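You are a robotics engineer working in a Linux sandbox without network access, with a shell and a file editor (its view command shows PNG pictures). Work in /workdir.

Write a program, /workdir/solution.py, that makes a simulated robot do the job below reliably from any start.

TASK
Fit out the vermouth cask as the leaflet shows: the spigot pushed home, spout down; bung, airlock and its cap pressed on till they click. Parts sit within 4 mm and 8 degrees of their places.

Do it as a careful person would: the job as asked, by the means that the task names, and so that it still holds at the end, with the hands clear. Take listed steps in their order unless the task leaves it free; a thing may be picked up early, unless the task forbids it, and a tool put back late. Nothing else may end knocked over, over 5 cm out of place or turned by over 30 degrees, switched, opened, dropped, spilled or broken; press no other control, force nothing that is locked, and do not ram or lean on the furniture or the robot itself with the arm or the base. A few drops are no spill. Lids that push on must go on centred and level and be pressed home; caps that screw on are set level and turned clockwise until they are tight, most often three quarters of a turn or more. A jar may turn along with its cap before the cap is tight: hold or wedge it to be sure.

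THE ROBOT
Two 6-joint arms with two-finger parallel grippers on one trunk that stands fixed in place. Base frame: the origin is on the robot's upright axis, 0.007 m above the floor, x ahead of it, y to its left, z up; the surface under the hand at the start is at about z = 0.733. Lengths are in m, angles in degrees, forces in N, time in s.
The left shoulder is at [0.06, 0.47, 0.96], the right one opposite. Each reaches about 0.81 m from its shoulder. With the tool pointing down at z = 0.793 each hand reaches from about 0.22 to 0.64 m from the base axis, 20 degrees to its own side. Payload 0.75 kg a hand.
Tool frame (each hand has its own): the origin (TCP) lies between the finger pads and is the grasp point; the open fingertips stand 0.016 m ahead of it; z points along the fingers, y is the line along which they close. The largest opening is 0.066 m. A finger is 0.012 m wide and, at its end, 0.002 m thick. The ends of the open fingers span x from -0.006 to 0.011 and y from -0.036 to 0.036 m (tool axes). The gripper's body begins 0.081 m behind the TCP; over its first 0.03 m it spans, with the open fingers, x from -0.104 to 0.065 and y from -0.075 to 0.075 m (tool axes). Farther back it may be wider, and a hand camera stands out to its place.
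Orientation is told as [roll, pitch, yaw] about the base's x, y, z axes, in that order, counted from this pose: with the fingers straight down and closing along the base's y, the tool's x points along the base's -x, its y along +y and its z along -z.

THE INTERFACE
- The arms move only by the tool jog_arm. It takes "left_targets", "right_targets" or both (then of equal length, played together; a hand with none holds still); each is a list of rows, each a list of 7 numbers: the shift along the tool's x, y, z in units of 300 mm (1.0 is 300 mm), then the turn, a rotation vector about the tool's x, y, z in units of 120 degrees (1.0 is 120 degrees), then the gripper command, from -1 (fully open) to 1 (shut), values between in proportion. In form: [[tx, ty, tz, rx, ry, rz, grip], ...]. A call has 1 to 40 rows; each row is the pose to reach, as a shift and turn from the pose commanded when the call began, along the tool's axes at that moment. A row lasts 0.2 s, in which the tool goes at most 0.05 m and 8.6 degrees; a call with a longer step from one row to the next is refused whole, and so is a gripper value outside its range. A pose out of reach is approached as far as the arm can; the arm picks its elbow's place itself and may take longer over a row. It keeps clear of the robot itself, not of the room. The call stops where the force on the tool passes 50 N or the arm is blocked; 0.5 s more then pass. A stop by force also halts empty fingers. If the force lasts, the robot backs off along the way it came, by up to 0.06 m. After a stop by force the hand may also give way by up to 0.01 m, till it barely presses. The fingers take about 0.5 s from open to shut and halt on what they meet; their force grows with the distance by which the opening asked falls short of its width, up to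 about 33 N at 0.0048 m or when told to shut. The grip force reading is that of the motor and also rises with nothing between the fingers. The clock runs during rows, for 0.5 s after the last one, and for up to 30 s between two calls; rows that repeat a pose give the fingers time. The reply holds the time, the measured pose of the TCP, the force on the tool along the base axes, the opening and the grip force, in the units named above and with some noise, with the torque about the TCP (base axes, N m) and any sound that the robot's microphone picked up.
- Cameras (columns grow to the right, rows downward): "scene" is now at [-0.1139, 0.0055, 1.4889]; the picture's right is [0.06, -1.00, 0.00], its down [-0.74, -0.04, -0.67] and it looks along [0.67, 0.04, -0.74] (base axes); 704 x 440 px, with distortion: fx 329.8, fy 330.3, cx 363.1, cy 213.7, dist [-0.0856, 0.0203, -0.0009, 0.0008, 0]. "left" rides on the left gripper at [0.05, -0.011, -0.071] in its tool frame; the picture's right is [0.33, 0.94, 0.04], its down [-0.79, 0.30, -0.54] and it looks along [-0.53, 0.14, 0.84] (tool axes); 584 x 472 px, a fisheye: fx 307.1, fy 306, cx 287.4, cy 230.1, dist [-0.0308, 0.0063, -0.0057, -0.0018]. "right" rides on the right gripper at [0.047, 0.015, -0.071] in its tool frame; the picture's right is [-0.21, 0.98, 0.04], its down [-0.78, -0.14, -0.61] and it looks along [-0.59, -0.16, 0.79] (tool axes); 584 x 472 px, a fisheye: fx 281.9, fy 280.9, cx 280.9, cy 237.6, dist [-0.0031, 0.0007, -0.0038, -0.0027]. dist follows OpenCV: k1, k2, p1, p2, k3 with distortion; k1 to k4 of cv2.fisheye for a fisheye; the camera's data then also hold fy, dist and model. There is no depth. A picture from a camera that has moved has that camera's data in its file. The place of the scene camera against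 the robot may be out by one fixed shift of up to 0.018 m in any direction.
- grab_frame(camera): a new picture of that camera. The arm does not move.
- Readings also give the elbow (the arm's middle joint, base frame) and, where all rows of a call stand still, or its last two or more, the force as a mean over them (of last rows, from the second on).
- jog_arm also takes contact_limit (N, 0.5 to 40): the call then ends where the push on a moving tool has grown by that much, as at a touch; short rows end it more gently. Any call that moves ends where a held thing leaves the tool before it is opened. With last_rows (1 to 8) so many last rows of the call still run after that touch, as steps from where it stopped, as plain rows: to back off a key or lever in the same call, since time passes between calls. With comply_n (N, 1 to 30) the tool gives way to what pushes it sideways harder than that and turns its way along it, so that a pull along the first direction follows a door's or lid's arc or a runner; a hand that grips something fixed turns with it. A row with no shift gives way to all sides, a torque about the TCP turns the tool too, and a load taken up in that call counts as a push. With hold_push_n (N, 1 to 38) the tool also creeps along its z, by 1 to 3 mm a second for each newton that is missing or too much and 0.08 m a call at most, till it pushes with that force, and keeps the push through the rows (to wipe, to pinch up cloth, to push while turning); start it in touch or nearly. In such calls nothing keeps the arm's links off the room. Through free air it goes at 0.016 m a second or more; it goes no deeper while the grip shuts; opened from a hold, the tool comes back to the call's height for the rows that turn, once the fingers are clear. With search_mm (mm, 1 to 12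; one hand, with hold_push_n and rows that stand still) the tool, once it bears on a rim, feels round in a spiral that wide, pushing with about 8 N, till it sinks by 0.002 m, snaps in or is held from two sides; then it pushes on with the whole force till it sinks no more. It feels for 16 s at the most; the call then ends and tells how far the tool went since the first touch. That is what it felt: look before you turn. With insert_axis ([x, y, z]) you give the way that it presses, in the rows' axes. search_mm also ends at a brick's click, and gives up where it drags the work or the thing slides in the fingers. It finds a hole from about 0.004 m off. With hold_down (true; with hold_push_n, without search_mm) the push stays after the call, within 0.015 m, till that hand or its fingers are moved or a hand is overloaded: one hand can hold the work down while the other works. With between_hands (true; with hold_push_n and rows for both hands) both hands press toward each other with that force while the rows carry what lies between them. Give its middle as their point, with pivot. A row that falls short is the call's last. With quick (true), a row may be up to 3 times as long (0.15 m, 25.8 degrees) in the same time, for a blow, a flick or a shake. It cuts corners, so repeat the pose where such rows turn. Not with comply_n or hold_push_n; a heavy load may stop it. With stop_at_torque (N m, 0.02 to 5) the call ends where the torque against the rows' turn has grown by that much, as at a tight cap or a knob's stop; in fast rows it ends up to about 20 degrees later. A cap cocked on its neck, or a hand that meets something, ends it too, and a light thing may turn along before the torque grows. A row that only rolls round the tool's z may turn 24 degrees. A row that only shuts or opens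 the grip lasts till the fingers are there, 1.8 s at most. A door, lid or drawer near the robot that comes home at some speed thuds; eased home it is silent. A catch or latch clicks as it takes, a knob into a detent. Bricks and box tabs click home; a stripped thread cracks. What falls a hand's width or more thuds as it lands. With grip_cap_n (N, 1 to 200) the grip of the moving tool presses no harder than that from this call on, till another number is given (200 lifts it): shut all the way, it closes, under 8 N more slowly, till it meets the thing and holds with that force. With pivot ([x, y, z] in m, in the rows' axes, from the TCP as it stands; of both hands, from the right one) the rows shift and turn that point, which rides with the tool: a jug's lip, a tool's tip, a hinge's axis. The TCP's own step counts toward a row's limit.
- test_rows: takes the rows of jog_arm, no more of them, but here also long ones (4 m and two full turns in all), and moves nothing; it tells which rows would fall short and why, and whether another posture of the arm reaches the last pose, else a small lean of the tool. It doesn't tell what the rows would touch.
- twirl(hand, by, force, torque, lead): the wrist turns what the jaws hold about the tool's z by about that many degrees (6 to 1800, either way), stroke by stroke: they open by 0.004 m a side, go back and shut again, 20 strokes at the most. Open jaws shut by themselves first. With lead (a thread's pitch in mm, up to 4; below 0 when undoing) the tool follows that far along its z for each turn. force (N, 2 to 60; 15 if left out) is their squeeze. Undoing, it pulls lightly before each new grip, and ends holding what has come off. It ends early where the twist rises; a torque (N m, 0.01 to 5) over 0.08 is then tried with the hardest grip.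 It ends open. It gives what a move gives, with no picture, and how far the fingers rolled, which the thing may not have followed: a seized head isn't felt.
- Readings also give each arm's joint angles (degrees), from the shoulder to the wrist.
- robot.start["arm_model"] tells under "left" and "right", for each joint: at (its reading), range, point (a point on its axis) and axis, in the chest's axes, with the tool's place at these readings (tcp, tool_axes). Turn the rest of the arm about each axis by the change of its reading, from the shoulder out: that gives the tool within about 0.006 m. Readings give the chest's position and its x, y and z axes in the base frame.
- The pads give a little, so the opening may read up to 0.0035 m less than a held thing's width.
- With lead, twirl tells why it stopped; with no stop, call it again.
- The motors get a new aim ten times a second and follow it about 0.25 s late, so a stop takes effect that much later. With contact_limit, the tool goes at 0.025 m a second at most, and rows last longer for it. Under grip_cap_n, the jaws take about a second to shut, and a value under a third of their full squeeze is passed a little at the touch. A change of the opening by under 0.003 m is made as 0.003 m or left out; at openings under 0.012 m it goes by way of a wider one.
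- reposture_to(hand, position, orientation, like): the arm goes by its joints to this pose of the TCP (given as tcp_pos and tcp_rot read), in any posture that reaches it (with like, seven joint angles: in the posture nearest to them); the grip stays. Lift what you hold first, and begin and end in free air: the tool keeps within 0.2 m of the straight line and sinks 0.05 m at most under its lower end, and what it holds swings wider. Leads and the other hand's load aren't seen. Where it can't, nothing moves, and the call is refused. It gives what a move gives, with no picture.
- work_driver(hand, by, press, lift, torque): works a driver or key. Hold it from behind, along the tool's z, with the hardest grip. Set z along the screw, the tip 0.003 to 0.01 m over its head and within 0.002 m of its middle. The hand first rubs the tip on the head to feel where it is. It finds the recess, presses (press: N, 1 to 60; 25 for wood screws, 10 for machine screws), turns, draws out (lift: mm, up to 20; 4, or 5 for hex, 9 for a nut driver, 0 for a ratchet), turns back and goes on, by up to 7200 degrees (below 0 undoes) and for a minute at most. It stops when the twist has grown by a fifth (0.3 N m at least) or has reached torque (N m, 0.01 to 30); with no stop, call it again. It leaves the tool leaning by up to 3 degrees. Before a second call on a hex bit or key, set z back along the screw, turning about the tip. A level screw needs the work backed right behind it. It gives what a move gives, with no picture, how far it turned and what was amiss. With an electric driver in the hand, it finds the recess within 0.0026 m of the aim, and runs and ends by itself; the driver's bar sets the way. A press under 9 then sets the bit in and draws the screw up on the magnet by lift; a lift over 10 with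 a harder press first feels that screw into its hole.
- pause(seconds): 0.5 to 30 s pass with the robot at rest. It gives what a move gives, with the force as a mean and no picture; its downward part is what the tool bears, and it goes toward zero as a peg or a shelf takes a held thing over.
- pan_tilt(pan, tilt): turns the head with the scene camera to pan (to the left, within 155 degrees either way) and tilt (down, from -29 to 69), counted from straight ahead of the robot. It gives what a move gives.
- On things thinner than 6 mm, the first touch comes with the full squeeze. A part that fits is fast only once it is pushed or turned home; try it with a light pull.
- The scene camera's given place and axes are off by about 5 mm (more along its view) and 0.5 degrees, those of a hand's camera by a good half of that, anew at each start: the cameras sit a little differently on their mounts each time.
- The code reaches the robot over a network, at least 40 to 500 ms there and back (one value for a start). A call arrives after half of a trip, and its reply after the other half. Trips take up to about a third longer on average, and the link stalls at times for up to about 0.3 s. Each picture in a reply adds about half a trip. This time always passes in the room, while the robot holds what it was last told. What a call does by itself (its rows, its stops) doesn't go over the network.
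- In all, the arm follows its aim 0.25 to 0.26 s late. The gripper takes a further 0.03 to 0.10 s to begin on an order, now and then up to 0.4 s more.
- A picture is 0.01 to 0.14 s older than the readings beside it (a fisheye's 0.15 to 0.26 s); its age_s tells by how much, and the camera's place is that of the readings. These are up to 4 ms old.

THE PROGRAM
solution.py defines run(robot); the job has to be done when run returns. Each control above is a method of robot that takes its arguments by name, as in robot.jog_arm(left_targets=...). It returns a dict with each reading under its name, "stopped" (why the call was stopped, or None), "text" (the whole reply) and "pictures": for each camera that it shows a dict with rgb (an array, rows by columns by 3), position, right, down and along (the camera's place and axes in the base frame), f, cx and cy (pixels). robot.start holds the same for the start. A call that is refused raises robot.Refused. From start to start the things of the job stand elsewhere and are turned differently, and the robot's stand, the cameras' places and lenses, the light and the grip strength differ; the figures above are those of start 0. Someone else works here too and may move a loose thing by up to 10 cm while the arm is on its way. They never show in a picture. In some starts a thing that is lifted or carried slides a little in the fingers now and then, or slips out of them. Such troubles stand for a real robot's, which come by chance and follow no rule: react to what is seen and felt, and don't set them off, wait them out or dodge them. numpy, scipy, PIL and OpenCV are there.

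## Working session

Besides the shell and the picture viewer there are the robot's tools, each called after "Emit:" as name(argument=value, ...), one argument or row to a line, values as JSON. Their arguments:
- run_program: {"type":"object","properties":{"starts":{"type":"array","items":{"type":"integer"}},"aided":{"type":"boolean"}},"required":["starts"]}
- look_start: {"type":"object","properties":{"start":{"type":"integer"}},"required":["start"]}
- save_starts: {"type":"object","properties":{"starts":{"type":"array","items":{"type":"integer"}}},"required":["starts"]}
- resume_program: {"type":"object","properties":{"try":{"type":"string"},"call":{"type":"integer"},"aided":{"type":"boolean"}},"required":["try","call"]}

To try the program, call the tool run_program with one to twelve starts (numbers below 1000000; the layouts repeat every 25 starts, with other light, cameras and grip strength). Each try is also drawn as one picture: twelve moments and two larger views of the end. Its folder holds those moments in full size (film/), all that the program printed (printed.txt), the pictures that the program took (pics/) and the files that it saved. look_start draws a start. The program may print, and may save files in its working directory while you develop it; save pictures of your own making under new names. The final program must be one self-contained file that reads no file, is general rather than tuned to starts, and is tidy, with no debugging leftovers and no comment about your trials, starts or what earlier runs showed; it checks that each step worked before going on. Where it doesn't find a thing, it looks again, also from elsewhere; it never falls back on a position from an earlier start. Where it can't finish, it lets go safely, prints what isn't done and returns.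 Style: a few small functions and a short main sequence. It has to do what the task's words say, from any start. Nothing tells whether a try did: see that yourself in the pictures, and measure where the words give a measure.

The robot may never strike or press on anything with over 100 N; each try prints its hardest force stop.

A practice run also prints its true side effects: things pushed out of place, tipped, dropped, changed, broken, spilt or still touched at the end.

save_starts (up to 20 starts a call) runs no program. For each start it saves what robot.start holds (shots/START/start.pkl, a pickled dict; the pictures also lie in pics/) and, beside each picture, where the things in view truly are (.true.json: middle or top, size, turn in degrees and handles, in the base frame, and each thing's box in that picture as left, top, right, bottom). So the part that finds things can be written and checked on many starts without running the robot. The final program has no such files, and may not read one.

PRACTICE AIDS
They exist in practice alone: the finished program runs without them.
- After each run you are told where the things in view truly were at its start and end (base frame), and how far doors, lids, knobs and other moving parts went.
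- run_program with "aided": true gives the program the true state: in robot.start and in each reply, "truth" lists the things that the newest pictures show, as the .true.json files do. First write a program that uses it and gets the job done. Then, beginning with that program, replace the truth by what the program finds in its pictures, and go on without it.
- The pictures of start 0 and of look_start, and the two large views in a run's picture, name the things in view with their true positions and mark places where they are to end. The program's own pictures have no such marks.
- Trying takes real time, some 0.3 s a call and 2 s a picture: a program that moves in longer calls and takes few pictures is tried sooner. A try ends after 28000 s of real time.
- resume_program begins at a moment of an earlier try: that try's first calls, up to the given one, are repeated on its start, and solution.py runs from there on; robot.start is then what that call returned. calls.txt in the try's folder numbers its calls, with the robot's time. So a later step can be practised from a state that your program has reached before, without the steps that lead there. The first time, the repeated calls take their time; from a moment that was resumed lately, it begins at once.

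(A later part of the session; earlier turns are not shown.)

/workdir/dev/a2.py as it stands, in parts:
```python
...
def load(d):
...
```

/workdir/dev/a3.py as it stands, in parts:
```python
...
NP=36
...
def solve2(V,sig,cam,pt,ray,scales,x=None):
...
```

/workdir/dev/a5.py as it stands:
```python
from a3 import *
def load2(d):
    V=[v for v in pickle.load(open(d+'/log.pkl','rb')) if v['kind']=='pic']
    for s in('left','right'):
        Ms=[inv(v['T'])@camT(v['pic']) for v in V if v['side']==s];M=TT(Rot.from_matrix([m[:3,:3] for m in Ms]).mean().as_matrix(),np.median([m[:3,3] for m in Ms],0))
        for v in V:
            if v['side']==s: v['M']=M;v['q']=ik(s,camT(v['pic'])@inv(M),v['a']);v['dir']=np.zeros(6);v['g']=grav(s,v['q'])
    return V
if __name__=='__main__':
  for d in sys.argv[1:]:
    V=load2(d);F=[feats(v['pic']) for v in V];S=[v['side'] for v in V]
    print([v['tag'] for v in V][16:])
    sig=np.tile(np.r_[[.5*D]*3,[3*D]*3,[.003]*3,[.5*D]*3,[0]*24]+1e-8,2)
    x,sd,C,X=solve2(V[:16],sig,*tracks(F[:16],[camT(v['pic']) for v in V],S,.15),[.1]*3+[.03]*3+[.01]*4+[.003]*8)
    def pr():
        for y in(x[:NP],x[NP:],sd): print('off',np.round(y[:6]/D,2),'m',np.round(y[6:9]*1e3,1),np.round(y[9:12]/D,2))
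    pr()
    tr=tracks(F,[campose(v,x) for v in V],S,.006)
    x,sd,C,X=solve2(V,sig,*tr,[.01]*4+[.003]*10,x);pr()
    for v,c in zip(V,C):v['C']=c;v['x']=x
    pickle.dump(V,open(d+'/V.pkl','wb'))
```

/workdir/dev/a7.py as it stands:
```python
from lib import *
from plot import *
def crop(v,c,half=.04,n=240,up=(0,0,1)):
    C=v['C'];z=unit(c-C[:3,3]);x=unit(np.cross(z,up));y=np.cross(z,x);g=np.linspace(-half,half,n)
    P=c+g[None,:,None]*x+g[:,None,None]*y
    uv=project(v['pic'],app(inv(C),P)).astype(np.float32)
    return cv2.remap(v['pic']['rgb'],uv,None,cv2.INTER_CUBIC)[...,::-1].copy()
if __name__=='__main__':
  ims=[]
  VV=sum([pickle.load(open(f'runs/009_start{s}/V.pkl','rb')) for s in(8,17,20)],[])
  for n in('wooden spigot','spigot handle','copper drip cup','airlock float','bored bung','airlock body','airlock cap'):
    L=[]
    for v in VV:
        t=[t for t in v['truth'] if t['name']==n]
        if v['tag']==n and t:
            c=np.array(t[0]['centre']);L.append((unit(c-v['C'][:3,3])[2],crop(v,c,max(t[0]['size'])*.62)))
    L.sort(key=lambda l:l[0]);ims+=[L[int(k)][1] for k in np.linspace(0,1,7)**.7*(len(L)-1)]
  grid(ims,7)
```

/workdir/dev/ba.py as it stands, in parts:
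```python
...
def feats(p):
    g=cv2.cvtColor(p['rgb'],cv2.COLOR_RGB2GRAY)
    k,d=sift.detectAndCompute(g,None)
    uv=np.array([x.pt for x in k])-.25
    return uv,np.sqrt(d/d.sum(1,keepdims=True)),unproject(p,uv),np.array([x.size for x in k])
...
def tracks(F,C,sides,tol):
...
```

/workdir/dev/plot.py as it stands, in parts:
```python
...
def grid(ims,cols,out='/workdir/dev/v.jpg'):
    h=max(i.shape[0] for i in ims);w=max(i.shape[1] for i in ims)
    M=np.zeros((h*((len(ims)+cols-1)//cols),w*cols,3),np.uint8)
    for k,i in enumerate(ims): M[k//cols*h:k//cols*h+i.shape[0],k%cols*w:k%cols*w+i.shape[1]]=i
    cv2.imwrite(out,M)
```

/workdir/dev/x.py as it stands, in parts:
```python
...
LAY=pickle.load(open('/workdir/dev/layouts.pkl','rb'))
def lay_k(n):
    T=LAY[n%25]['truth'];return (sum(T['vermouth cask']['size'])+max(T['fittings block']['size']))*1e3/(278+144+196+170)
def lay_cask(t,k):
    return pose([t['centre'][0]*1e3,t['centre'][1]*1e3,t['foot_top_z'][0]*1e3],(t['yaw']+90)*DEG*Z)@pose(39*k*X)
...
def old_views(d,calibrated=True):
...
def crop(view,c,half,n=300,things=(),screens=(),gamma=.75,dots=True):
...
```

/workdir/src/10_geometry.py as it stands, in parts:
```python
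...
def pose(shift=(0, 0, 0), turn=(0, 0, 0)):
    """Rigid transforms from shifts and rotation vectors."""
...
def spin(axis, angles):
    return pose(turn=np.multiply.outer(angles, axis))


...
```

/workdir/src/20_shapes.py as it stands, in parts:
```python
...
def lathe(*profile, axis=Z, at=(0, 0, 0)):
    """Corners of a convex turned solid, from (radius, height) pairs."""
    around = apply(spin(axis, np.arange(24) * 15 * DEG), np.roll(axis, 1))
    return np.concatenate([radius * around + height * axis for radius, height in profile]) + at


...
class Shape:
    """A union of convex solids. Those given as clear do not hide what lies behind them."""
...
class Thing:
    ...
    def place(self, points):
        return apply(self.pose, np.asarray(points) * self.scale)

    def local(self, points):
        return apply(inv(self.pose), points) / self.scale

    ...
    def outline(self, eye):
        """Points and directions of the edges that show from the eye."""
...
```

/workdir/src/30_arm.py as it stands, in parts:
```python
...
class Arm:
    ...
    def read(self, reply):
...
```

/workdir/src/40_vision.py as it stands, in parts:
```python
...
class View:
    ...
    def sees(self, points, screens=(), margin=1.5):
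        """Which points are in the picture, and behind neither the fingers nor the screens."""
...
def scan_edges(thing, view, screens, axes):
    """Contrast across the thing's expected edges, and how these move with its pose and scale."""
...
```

View /workdir/dev/v.jpg

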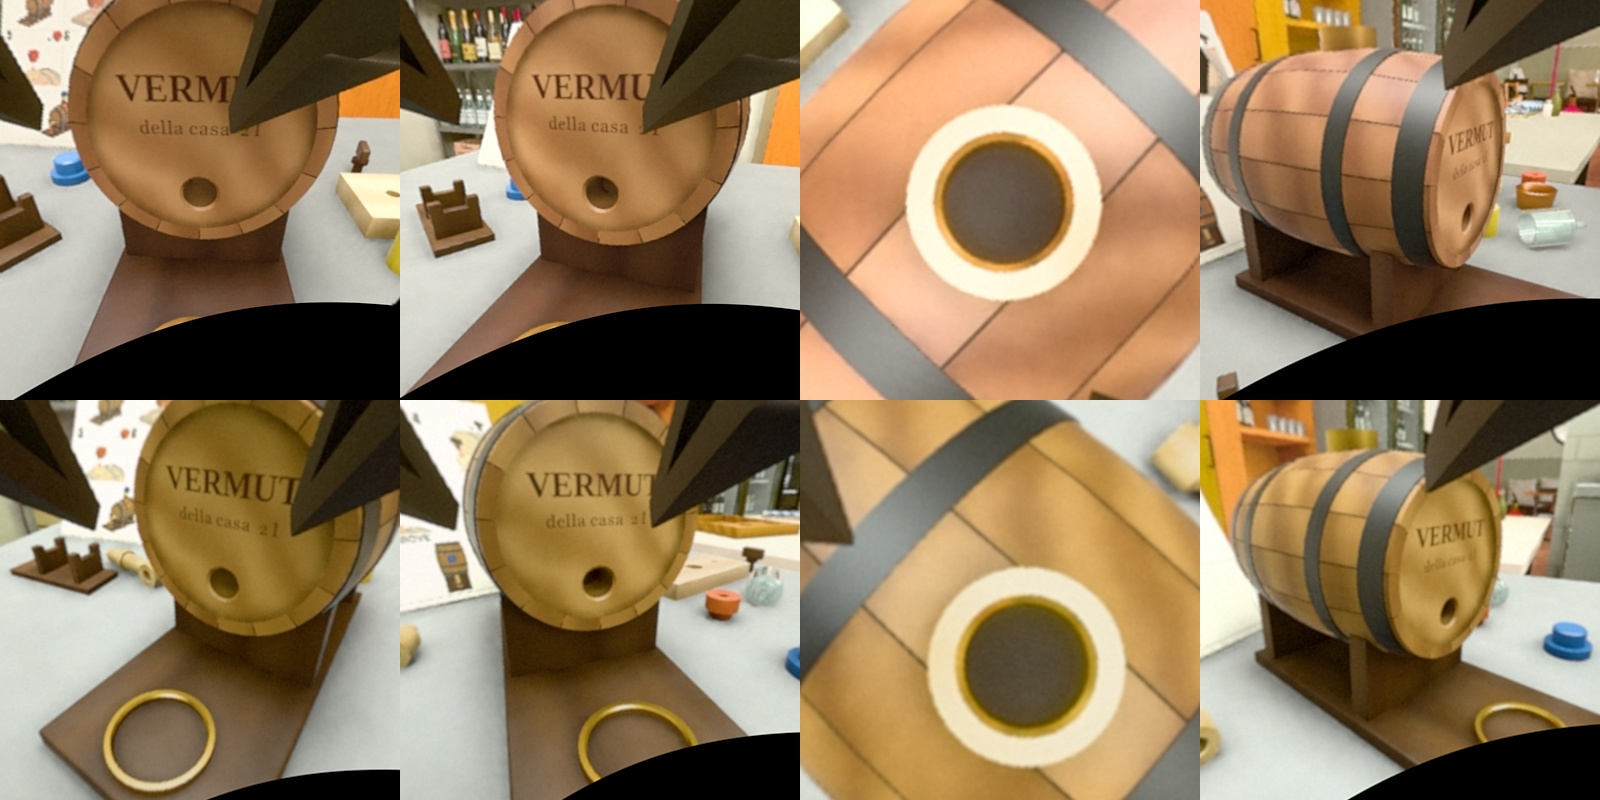

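```bash
cd /workdir; cat > dev/dims.py <<'E'
from x import *
def mixing(solids):
    I=[];o=0
    for corners in solids:
        hull=ConvexHull(corners);radius=norm(corners-corners.mean(0),axis=1).max()
        for face,corner in np.argwhere(hull.neighbors>np.arange(len(hull.neighbors))[:,None]):
            n=hull.equations[[face,hull.neighbors[face,corner]],:3];a,b=np.delete(hull.simplices[face],corner)
            if n[0]@n[1]<.9999:
                c=int(norm(corners[a]-corners[b])/max(3,radius/9))+1;I+=[(a+o,b+o,(k+.5)/c) for k in range(c)]
        o+=len(corners)
    I=np.array(I);return I[:,0].astype(int),I[:,1].astype(int),I[:,2:]
from scipy.spatial import cKDTree
def fitdims(build,p,cases,freedom,fixed=(),wins=(4,4,3,2,2,1.5,1.5),sig=2):
    keys=[k for k in p if k not in fixed];K=len(keys)
    for win in wins:
        so,cl=build(**p);S=Shape(*so,clear=cl);a,b,w=mixing([*so,*cl]);tree=cKDTree(S.edges[0])
        dV=np.stack([np.concatenate(sum(map(list,build(**{**p,k:p[k]+1})),[]))-S.corners for k in keys],-1);dP=dV[a]*(1-w[...,None])+dV[b]*w[...,None]
        n=K+7*len(cases);H=np.zeros((n,n));g=np.zeros(n)
        for ci,(t,views,scr) in enumerate(cases):
            t.shape=S;idx=np.r_[:K,K+7*ci:K+7*ci+7]
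            for v in views:
                c,sl=scan_edges(t,v,scr,pose(t.pose[:3,3]))
                if not len(c): continue
                P,_=t.outline(v.eye);P=P[v.sees(P,scr)];j=tree.query(t.local(P))[1]
                J=np.c_[np.einsum('ni,nik->nk',sl[:,:3]@t.pose[:3,:3],dP[j]),sl]
                be,he,af=c[:,:-2],c[:,1:-1],c[:,2:];st=he**2/(1+he**2)*he**.25*(he>=np.maximum(be,af));pl=SCAN[1:-1]+np.clip((af-be)/(4*he-2*(be+af)+1e-6),-.5,.5)
                li=st/(1+(pl/win)**2)**2;bb=li.argmax(1);r=np.arange(len(c));W=J.T*li[r,bb]/win**2
                H[np.ix_(idx,idx)]+=W@J;g[idx]+=W@pl[r,bb]
        pr=np.r_[[sig]*K,np.tile(np.array(freedom)*[1,1,1,DEG,DEG,DEG,1]+1e-7,len(cases))];Hi=inv(H+np.diag(pr**-2.));d=Hi@g
        for k,e in zip(keys,d): p[k]+=e
        for (t,_,_),s in zip(cases,d[K:].reshape(-1,7)): A=pose(t.pose[:3,3]);t.pose=A@pose(s[:3],s[3:6])@inv(A)@t.pose;t.scale*=1+s[6]
    print(' '.join('%s=%.1f%s'%(k,p[k],'?' if s>.3 else '') for k,s in zip(keys,np.sqrt(np.diag(Hi)))))
E
cat > dev/b6.py <<'E'
from dims import *
def build(az,r0,x1,r1,x2,r2,x3,r3,x4,r4,x5,r5,xh,rh,bx0,bx1,by,bz,c0,c1,cy,top,rc,rb,tz,tr,gx,gz,g0,g1):
    B=lambda *pr:lathe(*pr,axis=X,at=az*Z)
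    so=[B((r1,-x1),((3*r0+r1)/4,-x1/2),(r0,0),((3*r0+r1)/4,x1/2),(r1,x1))]+[B((a,s*b),(c,s*d)) for s in(1,-1) for a,b,c,d in((r1,x1,r2,x2),(r2,x2,r3,x3),(r3,x3,r4,x4))]
    so+=[box((bx0,bx1),(-by,by),(0,bz)),box((c0,c1),(-cy,cy),(bz,62)),box((-c0,-c1),(-cy,cy),(bz,62)),lathe((rc,170),(rc,top))]
    cl=[B((r4,s*x4),(r5,s*x5)) for s in(1,-1)]+[lathe((rb,top-3),(rb,top+.05)),lathe((tr,-xh+3),(tr,-xh),axis=X,at=tz*Z),lathe((g0,0),(g0,gz),at=gx*X),lathe((g1,0),(g1,gz),at=gx*X)]
    return so,cl
p=dict(az=110,r0=72,x1=36,r1=70.5,x2=50,r2=69,x3=74,r3=64.5,x4=88,r4=61.5,x5=95,r5=59,xh=89,rh=50,bx0=-178,bx1=100,by=57,bz=11,c0=55,c1=70,cy=50,top=196,rc=19,rb=13.5,tz=78,tr=9,gx=-149,gz=13,g0=23,g1=27)
so,cl=build(**p);S=Shape(*so,clear=cl);cases=[];print(S.edges.shape)
for d in('runs/008_start20','runs/008_start13','runs/008_start8'):
    V=[v for v in old_views(d) if v.tag!='hand'];n=int(d.split('start')[1]);k=lay_k(n);t=Thing('cask',S,lay_cask(LAY[n]['truth']['vermouth cask'],k),k);P=t.pose.copy();t0=time.time()
    print(fit(t,V,[],(10,10,10,0,0,5,.05)),t.pose[:3,3]-P[:3,3],t.scale,k,time.time()-t0);t.scale=k;cases.append((t,V,[]))
fitdims(build,p,cases,(5,5,5,.3,.3,3,0),wins=(6,6,4,4,3,2,2,1.5))
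ims=[]
for t,V,_ in cases[:2]:
    ims+=[crop(v,t.place([-95,0,75]),110,400,[t]) for v in V if v.tag=='face'][:1]+[crop(v,t.middle,150,400,[t]) for v in V if v.tag=='cask'][-3:]
for t,V,_ in cases: print(fit(t,V,[],(10,10,10,0,0,5,.05)),t.scale,t.pose[:3,3])
grid(ims,4)
E
python3 dev/b6.py
```

```text
(4, 3684, 3)
0.5978352652183926 [-1.   1.2 -2.3] 1.0615303889830894 1.049492385786802 0.4561326503753662
0.42084828950260056 [ 5.3 -5.   2.6] 1.0197123059059814 1.0368020304568528 0.4507722854614258
0.5958887146041443 [7.  1.1 4.8] 1.0845804716636178 1.0723350253807107 0.41521596908569336
az=110.1 r0=72.0 x1=34.9 r1=71.3 x2=48.1 r2=69.9 x3=75.9 r3=65.2 x4=92.6 r4=61.7 x5=94.3 r5=60.8 xh=91.1? rh=50.0? bx0=-185.0 bx1=84.6 by=59.9 bz=9.1 c0=54.1 c1=69.5 cy=54.8 top=194.3 rc=19.1 rb=13.8 tz=78.0? tr=9.5? gx=-150.1 gz=13.4 g0=25.6 g1=25.7
0.9078802206461781 1.0487693422331972 [432.6  55.3 732.9]
0.8958475153165418 1.0363039858355894 [477.9 173.  736.9]
0.9095558775892933 1.0719637506360744 [455.1 202.9 741.4]
```

View /workdir/dev/v.jpg

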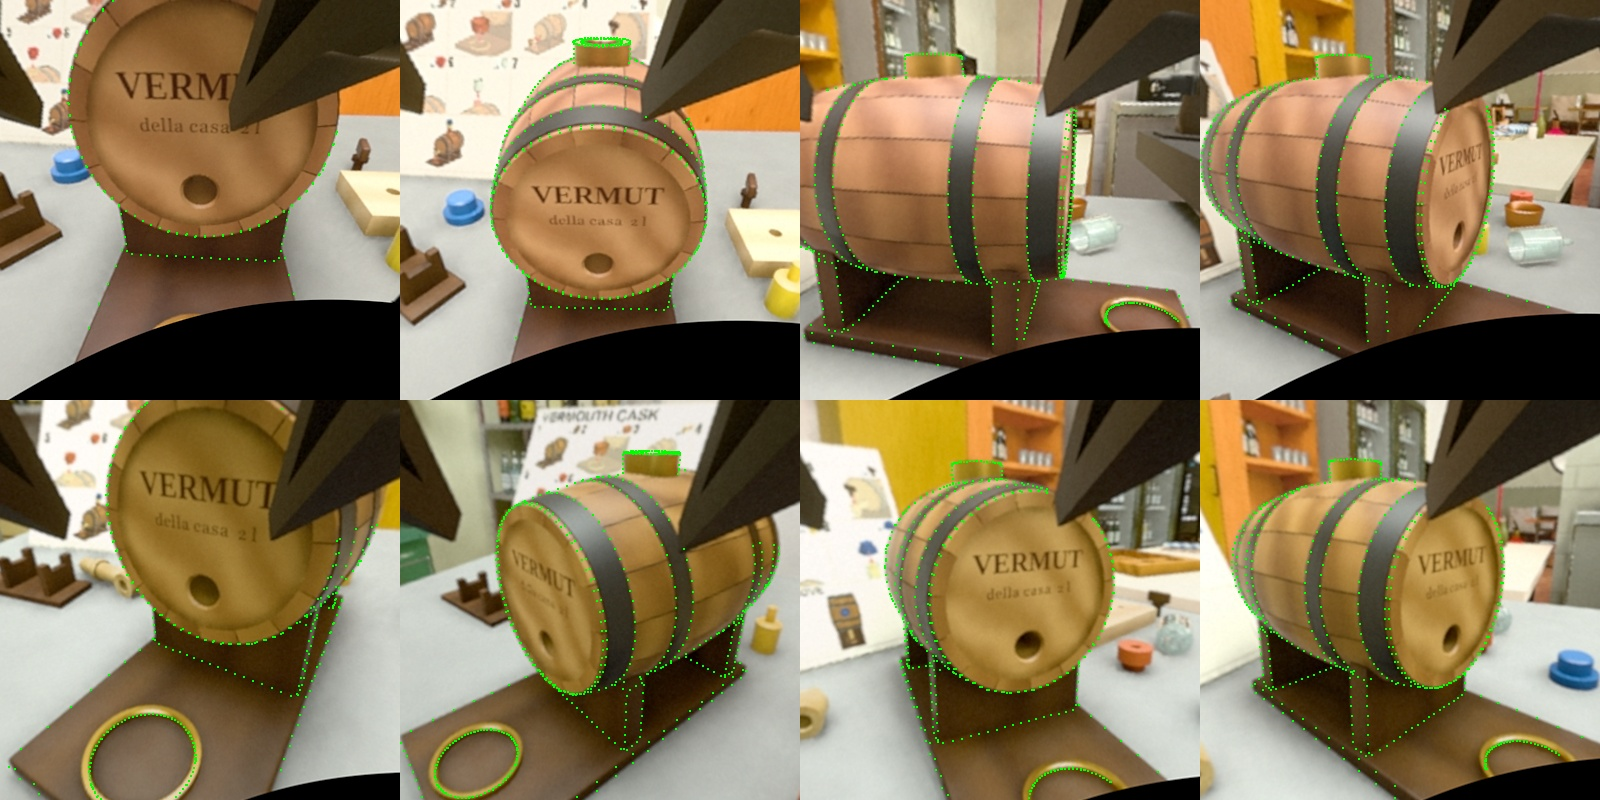

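```bash
cd /workdir; sed -i 's/39\*k\*X/46*k*X/' dev/x.py; python3 - <<'E'
s=open('dev/b6.py').read()
s=s.replace(",(r3,x3,r4,x4))]","  )]").replace("B((r4,s*x4),(r5,s*x5))","B((r3,s*x3),(r4,s*x4))").replace("(tr,-xh+3)","(tr,-xh+.2)").replace("(rb,top-3)","(rb,top-.1)").replace("(g0,0),","(g0,gz-.3),").replace("(g1,0),","(g1,gz-.3),")
s=s.replace("so,cl=build(**p);S","p.update(az=111,x1=35,r1=71.3,x2=48,r2=70,x3=76,r3=65.2,x4=93,r4=61.7,xh=85,bx0=-185,bx1=85,by=60,bz=10,c0=54,cy=55,top=195.3,gx=-150,g0=25.6,g1=30.5)\nso,cl=build(**p);S").replace("wins=(6,6,4,4,3,2,2,1.5)","fixed=('bz',),wins=(6,6,4,4,3,2,2,1.5)").replace("cases[:2]","cases[1:2]")
open('dev/b6.py','w').write(s)
E
python3 dev/b6.py; cp dev/v.jpg dev/v2.jpg; python3 dev/a7.py; python3 -c "
import cv2,numpy as np
a=cv2.imread('dev/v2.jpg');b=cv2.imread('dev/v.jpg');b=cv2.resize(b,(1300,1300),interpolation=cv2.INTER_AREA);a=cv2.resize(a,(1300,325),interpolation=cv2.INTER_AREA);cv2.imwrite('dev/v.jpg',np.vstack([a,b]))"
```

```text
(4, 3016, 3)
0.8269598470363289 [-7.7  1.5 -2. ] 1.0475138289714594 1.049492385786802 0.4173891544342041
0.8157306718307761 [ 4.8 -7.  -0.1] 1.0349625869770147 1.0368020304568528 0.42680859565734863
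0.8317985976176396 [0.2 1.2 5. ] 1.0711587962957563 1.0723350253807107 0.36698269844055176
az=110.6 r0=72.0 x1=34.9 r1=71.4 x2=48.1 r2=70.0 x3=75.9 r3=65.4 x4=92.7 r4=61.7 x5=95.0? r5=59.0? xh=91.3 rh=50.0? bx0=-184.8 bx1=84.5 by=59.7 c0=54.1 c1=69.5 cy=54.9 top=194.9 rc=19.1 rb=13.8 tz=79.6 tr=9.4 gx=-150.1 gz=15.8 g0=25.0 g1=28.9
0.8689775799014152 1.0487190728396112 [432.6  55.3 732. ]
0.8564426290382473 1.0371550481547627 [477.8 173.1 735.8]
0.8613175675675676 1.071954602366649 [455.2 202.8 740.3]
```

View /workdir/dev/v.jpg

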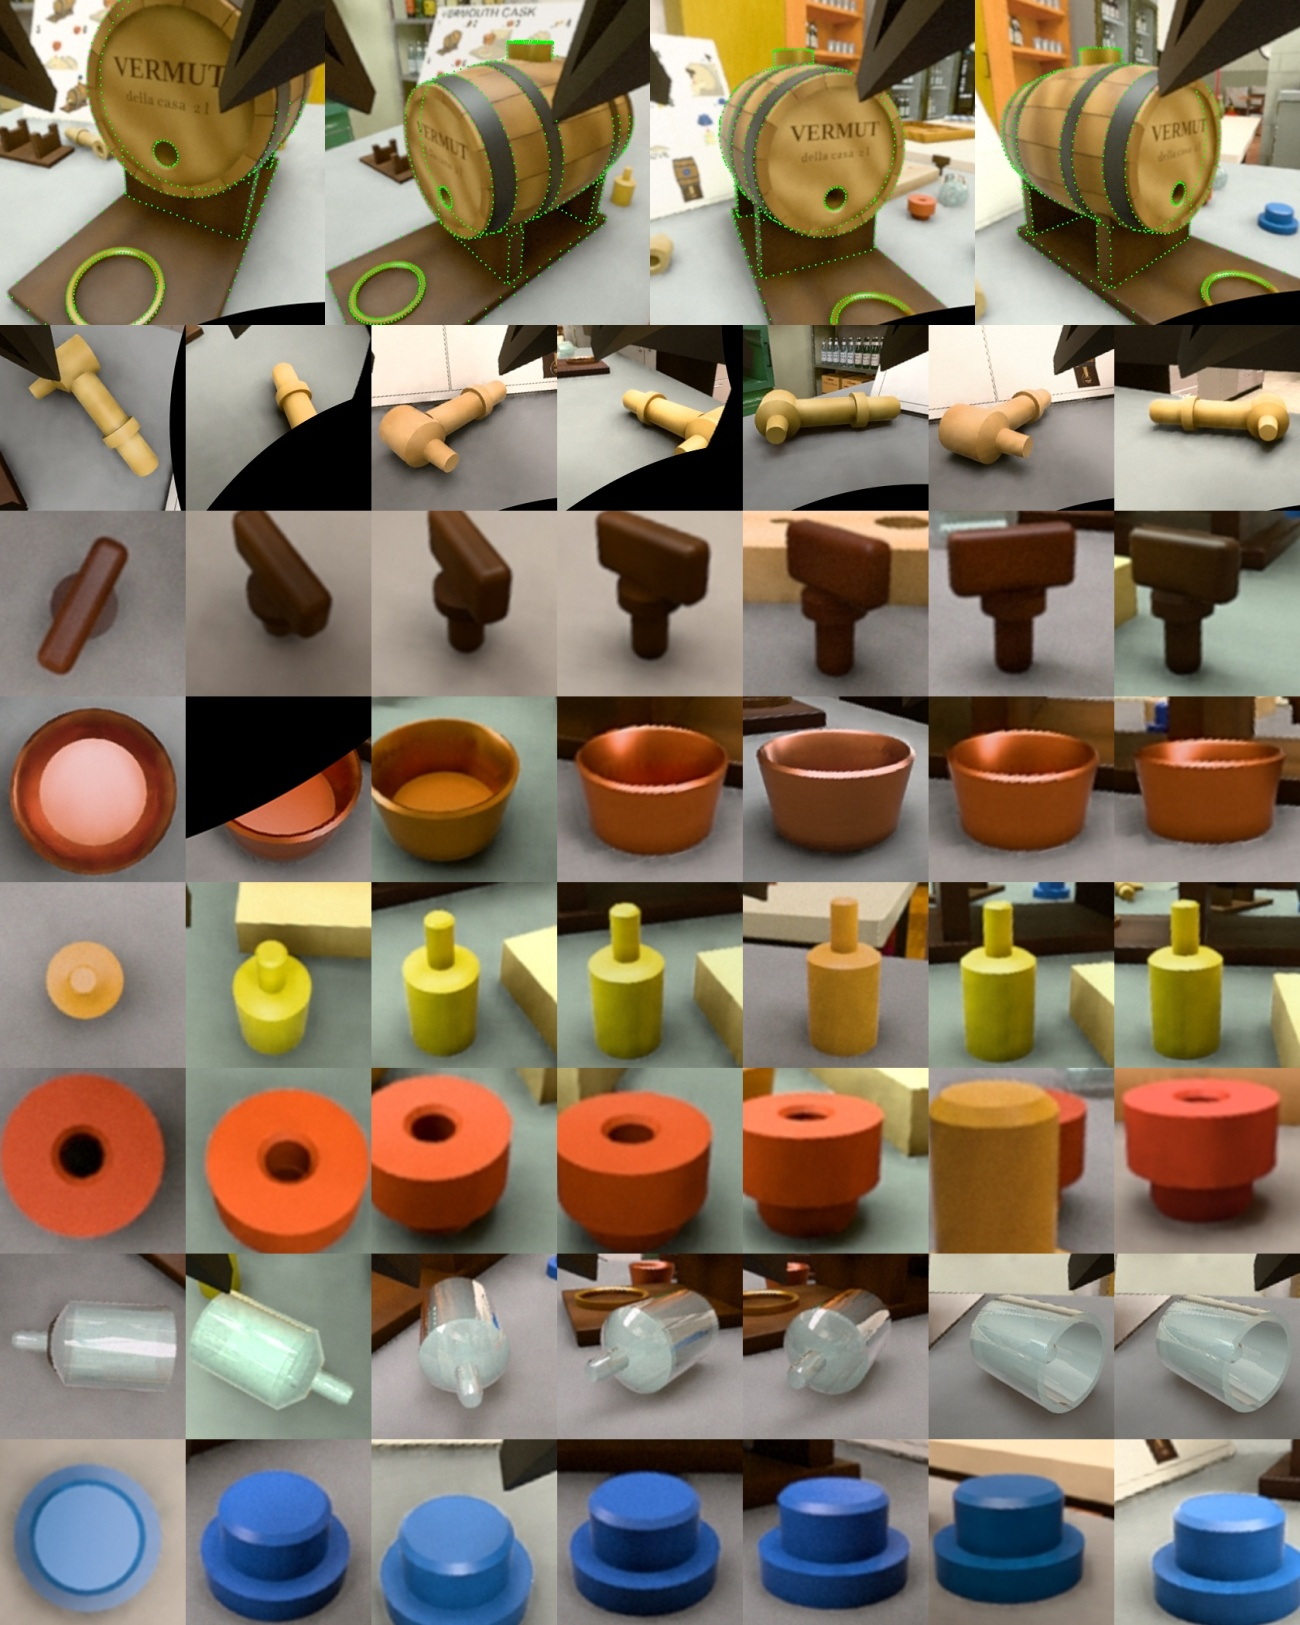

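```bash
cd /workdir; cat > dev/b7.py <<'E'
from dims import *
L=lathe
M={'wooden spigot':(lambda r0,r1,z1,rc,z2,rs,rs2,zh,rh,h1,h0,p0,p1,pe,so:([L((r0,0),(r1,z1)),L((rc,z1),(rc,z2)),L((rs,z2),(rs2,zh)),L((rh,h0),(rh,h1),axis=X,at=zh*Z),L((p0,h0+1),(p1,pe),axis=X,at=zh*Z)],[L((so,h1-.1),(so,h1),axis=X,at=zh*Z)]),dict(r0=7.5,r1=8,z1=24,rc=11.5,z2=30,rs=9,rs2=9,zh=84,rh=13.5,h1=14,h0=-12,p0=6,p1=4.5,pe=-30,so=6.5)),
'spigot handle':(lambda r,z1,rc,z2,a,b,h:([L((r,0),(r,z1)),L((rc,z1),(rc,z2)),box((-b,b),(-a,a),(z2,h))],[]),dict(r=5,z1=16,rc=9,z2=22,a=16.5,b=4,h=39.5)),
'copper drip cup':(lambda a,b,h:([L((a,0),(b,h))],[]),dict(a=21,b=26,h=26)),
'airlock float':(lambda r,z1,z2,p,h:([L((r,0),(r,z1),(p,z2)),L((p,z2-1),(p,h))],[]),dict(r=12.5,z1=30,z2=34,p=4.5,h=51)),
'bored bung':(lambda a,b,z1,r,h,so:([L((a,0),(b,z1)),L((r,z1),(r,h))],[L((so,h-.1),(so,h))]),dict(a=11,b=11.5,z1=12,r=17,h=26,so=5.5)),
'airlock body':(lambda s,z1,z2,r,h:([L((s,0),(s,z1+1)),L((s,z1),(r,z2),(r,h))],[]),dict(s=4,z1=16,z2=22,r=19,h=66)),
'airlock cap':(lambda r,z1,n,h:([L((r,0),(r,z1)),L((n,z1),(n,h))],[]),dict(r=22.5,z1=10,n=15,h=25))}
W={}
for n in(8,17,20):
    W[n]=old_views(f'runs/009_start{n}')
ims=[]
for name,(build,p) in M.items():
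    so,cl=build(**p);S=Shape(*so,clear=cl);cases=[]
    for n,V in W.items():
        V=[v for v in V if v.tag==name and name in v.truth];tr=V[-1].truth[name];V=[v for v in V if norm(np.array(v.truth[name]['centre'])-tr['centre'])<.002];k=lay_k(n);best=(0,None)
        V+=[v for v in W[n][16:] if v.tag!=name and v.arm is V[0].arm and name in v.truth and norm(np.array(v.truth[name]['centre'])-tr['centre'])<.002 and norm(v.eye-np.array(tr['centre'])*1e3)<200]
        for a in range(0,360,90) if tr['tilt'] or 'handle' in name else [0]:
          for ro in(90,-90) if name=='wooden spigot' else [0]:
            t=Thing(name,S,pose(np.array(tr['centre'])*1e3,(tr['yaw']+a)*DEG*Z)@spin(Y,90*DEG*(tr['tilt']>45))@spin(Z,ro*DEG)@pose(-k*S.middle),k)
            s=fit(t,V,[],(5,5,5,*[3*(tr['tilt']>45)]*2,10))
            if s>best[0]: best=(s,t,a,ro)
        print(name,n,len(V),round(best[0],2),best[2:],(best[1].middle-np.array(tr['centre'])*1e3),best[1].pose[2,:3]/DEG);cases.append((best[1],V,[]))
    fitdims(build,p,cases,(3,3,3,*[3*(tr['tilt']>45)]*2,3,0));print([round(fit(t,V,[],(3,3,3,1,1,3)),2) for t,V,_ in cases])
    ims+=[crop(V[i],t.middle,t.shape.radius*1.15,260,[t]) for t,V,_ in cases for i in(-1,)]
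grid(ims,6)
E
python3 dev/b7.py
```

```text
wooden spigot 8 8 0.51 (180, -90) [0.5 1.8 1.8] [ -0.7 -57.3   0.2]
wooden spigot 17 3 0.66 (180, -90) [-0.2 -1.7  0.9] [ -0.2 -57.3   1.5]
wooden spigot 20 6 0.47 (0, 90) [-9.8  1.2 -2.7] [ 1.1 57.3  1.5]
r0=8.4 r1=9.6 z1=25.4 rc=12.4 z2=33.4 rs=9.5 rs2=9.5 zh=83.4 rh=13.5 h1=14.2 h0=-10.6 p0=6.5 p1=5.0 pe=-29.6 so=6.5?
[np.float64(0.88), np.float64(0.91), np.float64(0.75)]
spigot handle 8 10 0.57 (90, 0) [0.1 3.  1.2] [ 0.  -0.  57.3]
spigot handle 17 22 0.56 (90, 0) [-2.  -0.2  2.2] [ 0.   0.  57.3]
spigot handle 20 9 0.45 (90, 0) [-8.1  2.3 -0.6] [ 0.  -0.  57.3]
r=5.1 z1=17.3 rc=8.7 z2=23.0 a=15.9 b=3.5 h=38.7
[np.float64(0.68), np.float64(0.71), np.float64(0.59)]
copper drip cup 8 10 0.9 (0, 0) [0.  1.  1.4] [-0.  -0.  57.3]
copper drip cup 17 6 0.92 (0, 0) [-0.7 -0.5 -0.2] [ 0.  -0.  57.3]
copper drip cup 20 26 0.78 (0, 0) [-7.7  1.6 -1.7] [ 0.   0.  57.3]
a=21.4 b=26.0 h=25.9
[np.float64(0.91), np.float64(0.91), np.float64(0.79)]
airlock float 8 6 0.66 (0, 0) [1.  1.5 4. ] [-0.   0.  57.3]
airlock float 17 22 0.64 (0, 0) [-2.9 -0.6  2.7] [-0.  -0.  57.3]
airlock float 20 19 0.64 (0, 0) [-7.8  2.   0.7] [ 0.  -0.  57.3]
r=12.4 z1=31.8 z2=36.9 p=4.3 h=51.4
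[np.float64(0.78), np.float64(0.7), np.float64(0.72)]
bored bung 8 16 0.51 (0, 0) [0.5 1.2 1.3] [-0.   0.  57.3]
bored bung 17 25 0.78 (0, 0) [-2.1 -0.4 -0. ] [-0.  -0.  57.3]
bored bung 20 22 0.67 (0, 0) [-6.6  2.2 -1.5] [ 0.   0.  57.3]
a=10.5 b=14.2? z1=11.0 r=17.0 h=25.9 so=6.0
[np.float64(0.56), np.float64(0.84), np.float64(0.75)]
airlock body 8 2 0.72 (180, 0) [ 7.4  3.  -1.2] [-57.3  -0.3  -2.3]
airlock body 17 18 0.53 (0, 0) [-1.2 -0.3  1.1] [-57.3   0.3  -0.8]
airlock body 20 19 0.5 (180, 0) [-7.2  1.8 -0.6] [-57.3   0.9  -0.7]
s=3.4 z1=15.2 z2=23.7 r=18.9 h=65.8
[np.float64(0.65), np.float64(0.68), np.float64(0.59)]
airlock cap 8 18 0.4 (0, 0) [0.7 1.6 1. ] [-0.  -0.  57.3]
airlock cap 17 9 0.72 (0, 0) [-1.5 -1.3  0.2] [ 0.   0.  57.3]
airlock cap 20 6 0.22 (0, 0) [-2.8  1.7 -4.4] [-0.  -0.  57.3]
r=22.3 z1=9.9 n=15.7 h=25.3
[np.float64(0.5), np.float64(0.81), np.float64(0.77)]
```

View /workdir/dev/v.jpg

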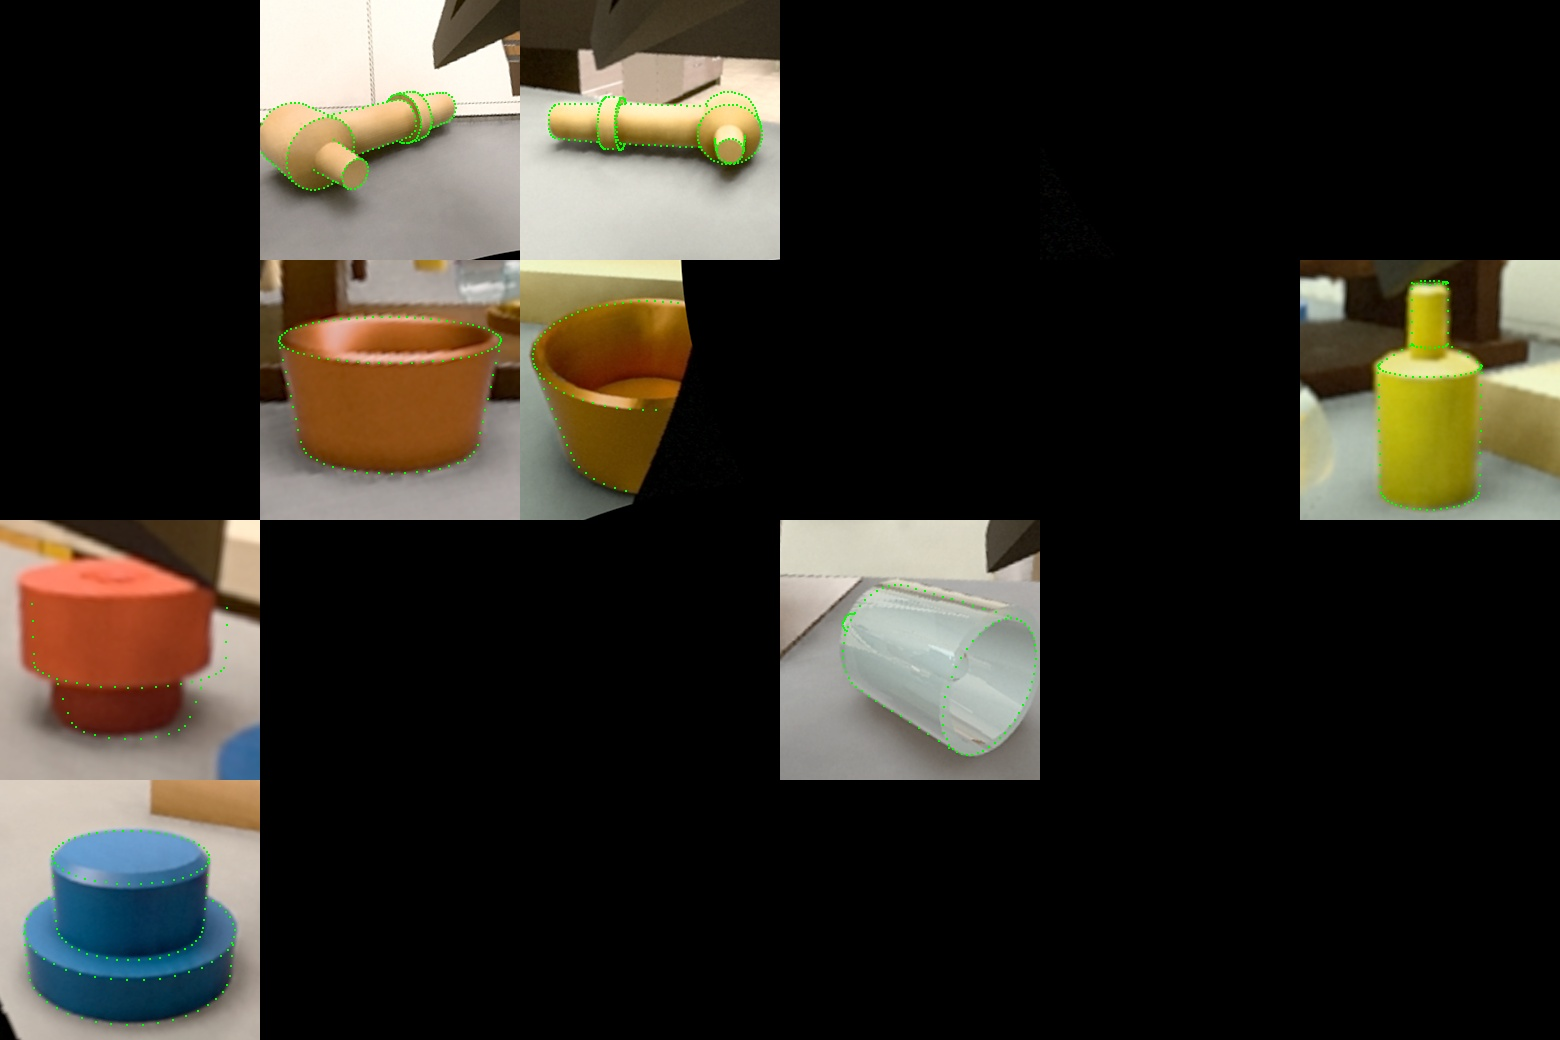

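```bash
cd /workdir; cat > dev/b8.py <<'E'
from a5 import *
for d in('runs/009_start8','runs/009_start20'):
    V=pickle.load(open(d+'/V.pkl','rb'));F=[feats(v['pic']) for v in V];tr=tracks(F,[v['C'] for v in V],[v['side'] for v in V],.02);print(d,len(V),np.bincount(tr[0])[16::3])
    for use in([0,0,0],[0,1,0],[1,1,1]):
        sig=np.tile(np.r_[[.5*D]*3,[3*D]*3,[.003]*3,[.5*D]*3,[use[0]*.3*D]*6,[use[1]*.005]*3,[use[2]*D]*3,[0]*12]+1e-8,2)
        x,sd,C,X=solve2(V,sig,*tr,[.03]*3+[.01]*4+[.003]*8,V[0]['x'])
        for y in(x[:NP],x[NP:]): print(use,'off',np.round(y[:6]/D,2),'m',np.round(y[6:9]*1e3,1),np.round(y[9:12]/D,2),*(['c',np.round(y[13:17]/D,2)] if use[0] else []),*(['B',np.round(y[18:21]*1e3,1),np.round(y[21:24]/D,2)] if use[1] else []))
E
python3 dev/b8.py; python3 - <<'E'
import sys;sys.path.insert(0,'dev')
from x import *
V=old_views('runs/009_start8');S=Shape(lathe((11,0),(11.5,12)),lathe((17,12),(17,26)));k=lay_k(8)
for v in V:
    if v.tag=='bored bung':
        t=Thing('b',S,pose(np.array(v.truth[v.tag]['centre'])*1e3-13*k*Z),k);p=t.middle;print(v.arm.side,round(fit(t,[v],[],(5,5,5,0,0,0)),2),t.middle-p,v.eye-p,v.reading/DEG)
E
```

```text
runs/009_start8 51 [  9  65  29  10  28  23  42 127   0  82  73 112]
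med px 0.2831 cost 604.1
[0, 0, 0] off [-0.43 -0.02 -0.2   1.52  0.34 -0.55] m [-0.5 -2.2  4.4] [-0.05  0.14  0.1 ]
[0, 0, 0] off [-0.56 -0.08  0.25  1.92 -1.03 -4.9 ] m [-0.3  0.1 -3.4] [-0.08 -0.03 -0.19]
med px 0.2672 cost 584.7
[0, 1, 0] off [-0.13 -0.13 -0.2   1.53  0.36 -0.56] m [-0.6 -2.1  4.2] [-0.07  0.16  0.11] B [-2.2  0.2 -3. ] [ 0.  0. -0.]
[0, 1, 0] off [-0.25  0.03  0.23  1.91 -1.05 -4.94] m [-1.  -1.9 -2.6] [-0.08 -0.04 -0.18] B [ 2.3 -0.3  3. ] [-0. -0. -0.]
med px 0.2507 cost 563.4
[1, 1, 1] off [-0.04 -0.23 -0.17  1.54  0.39 -0.55] m [-0.5 -2.3  3.9] [-0.12  0.17  0.11] c [-0.01 -0.02 -0.16 -0.09] B [-0.8 -0.2 -0.4] [ 0.06  0.29 -0.18]
[1, 1, 1] off [-0.08 -0.07  0.35  1.92 -1.07 -4.94] m [-1.2 -1.1 -2.7] [ 0.   -0.02 -0.16] c [ 0.01 -0.01 -0.08 -0.06] B [0.8 0.2 0.2] [ 0.16 -0.26 -0.32]
runs/009_start20 57 [ 11   0   0 113   6  11  45 107  13 146  20  45   5 161]
med px 0.3134 cost 997.3
[0, 0, 0] off [ 0.71  0.15  0.27 -0.52  2.49  0.3 ] m [-0.   0.5 -5.2] [-0.25  0.02  0.01]
[0, 0, 0] off [ 1.19  0.32 -0.06 -2.35  1.47 -3.92] m [-0.1 -1.5 -2.3] [ 0.31  0.22 -0.  ]
med px 0.3035 cost 968.7
[0, 1, 0] off [ 0.07  0.41  0.26 -0.52  2.44  0.3 ] m [-0.   0.7 -5.1] [-0.18  0.    0.01] B [ 4.3 -0.1  3.4] [-0. -0.  0.]
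[0, 1, 0] off [ 0.64  0.03  0.09 -2.33  1.49 -3.92] m [-0.1 -1.  -2.8] [ 0.28  0.22 -0.  ] B [-4.2  0.1 -3.4] [0. 0. 0.]
med px 0.2956 cost 956.7
[1, 1, 1] off [ 0.07  0.11  0.52 -0.52  2.48  0.29] m [-0.2  1.3 -5.7] [-0.14  0.    0.02] c [ 0.02 -0.04 -0.1  -0.11] B [ 1.6 -0.   0.2] [-0.16 -0.08  0.29]
[1, 1, 1] off [ 0.19 -0.1   0.17 -2.33  1.46 -3.93] m [-0.1 -1.  -2.9] [ 0.26  0.2  -0.01] c [ 0.01 -0.    0.01 -0.11] B [-1.6  0.2 -0.5] [-0.17  0.14  0.76]
right 1.0 [ 3.8 -0.1  1.6] [  1.1  -5.  141. ] [24.1 31.5 97.5 18.7 53.3 77.3]
right 1.0 [ 2.6 -0.   2.4] [ 27.1  55.8 122.2] [ 37.8  36.4  86.2  -4.5  67.1 158.1]
right 0.96 [-0.   1.4  2.2] [   9.9 -102.7   98.3] [  20.9   29.   105.4   42.4   45.1 -103.4]
right 0.8 [ 1.8 -0.5  2.4] [ 99.7 -57.2  72.9] [  20.6   52.6   65.6   30.4   89.7 -135.4]
right 0.79 [ 1.4 -0.6  1.6] [  77.4 -105.8   48.3] [  12.2   49.6   80.2   48.6   80.8 -132.8]
right 0.85 [-0.8  1.2  2. ] [ -84.2 -104.2   48.8] [  25.1   25.2  137.9  151.3   37.2 -170. ]
```

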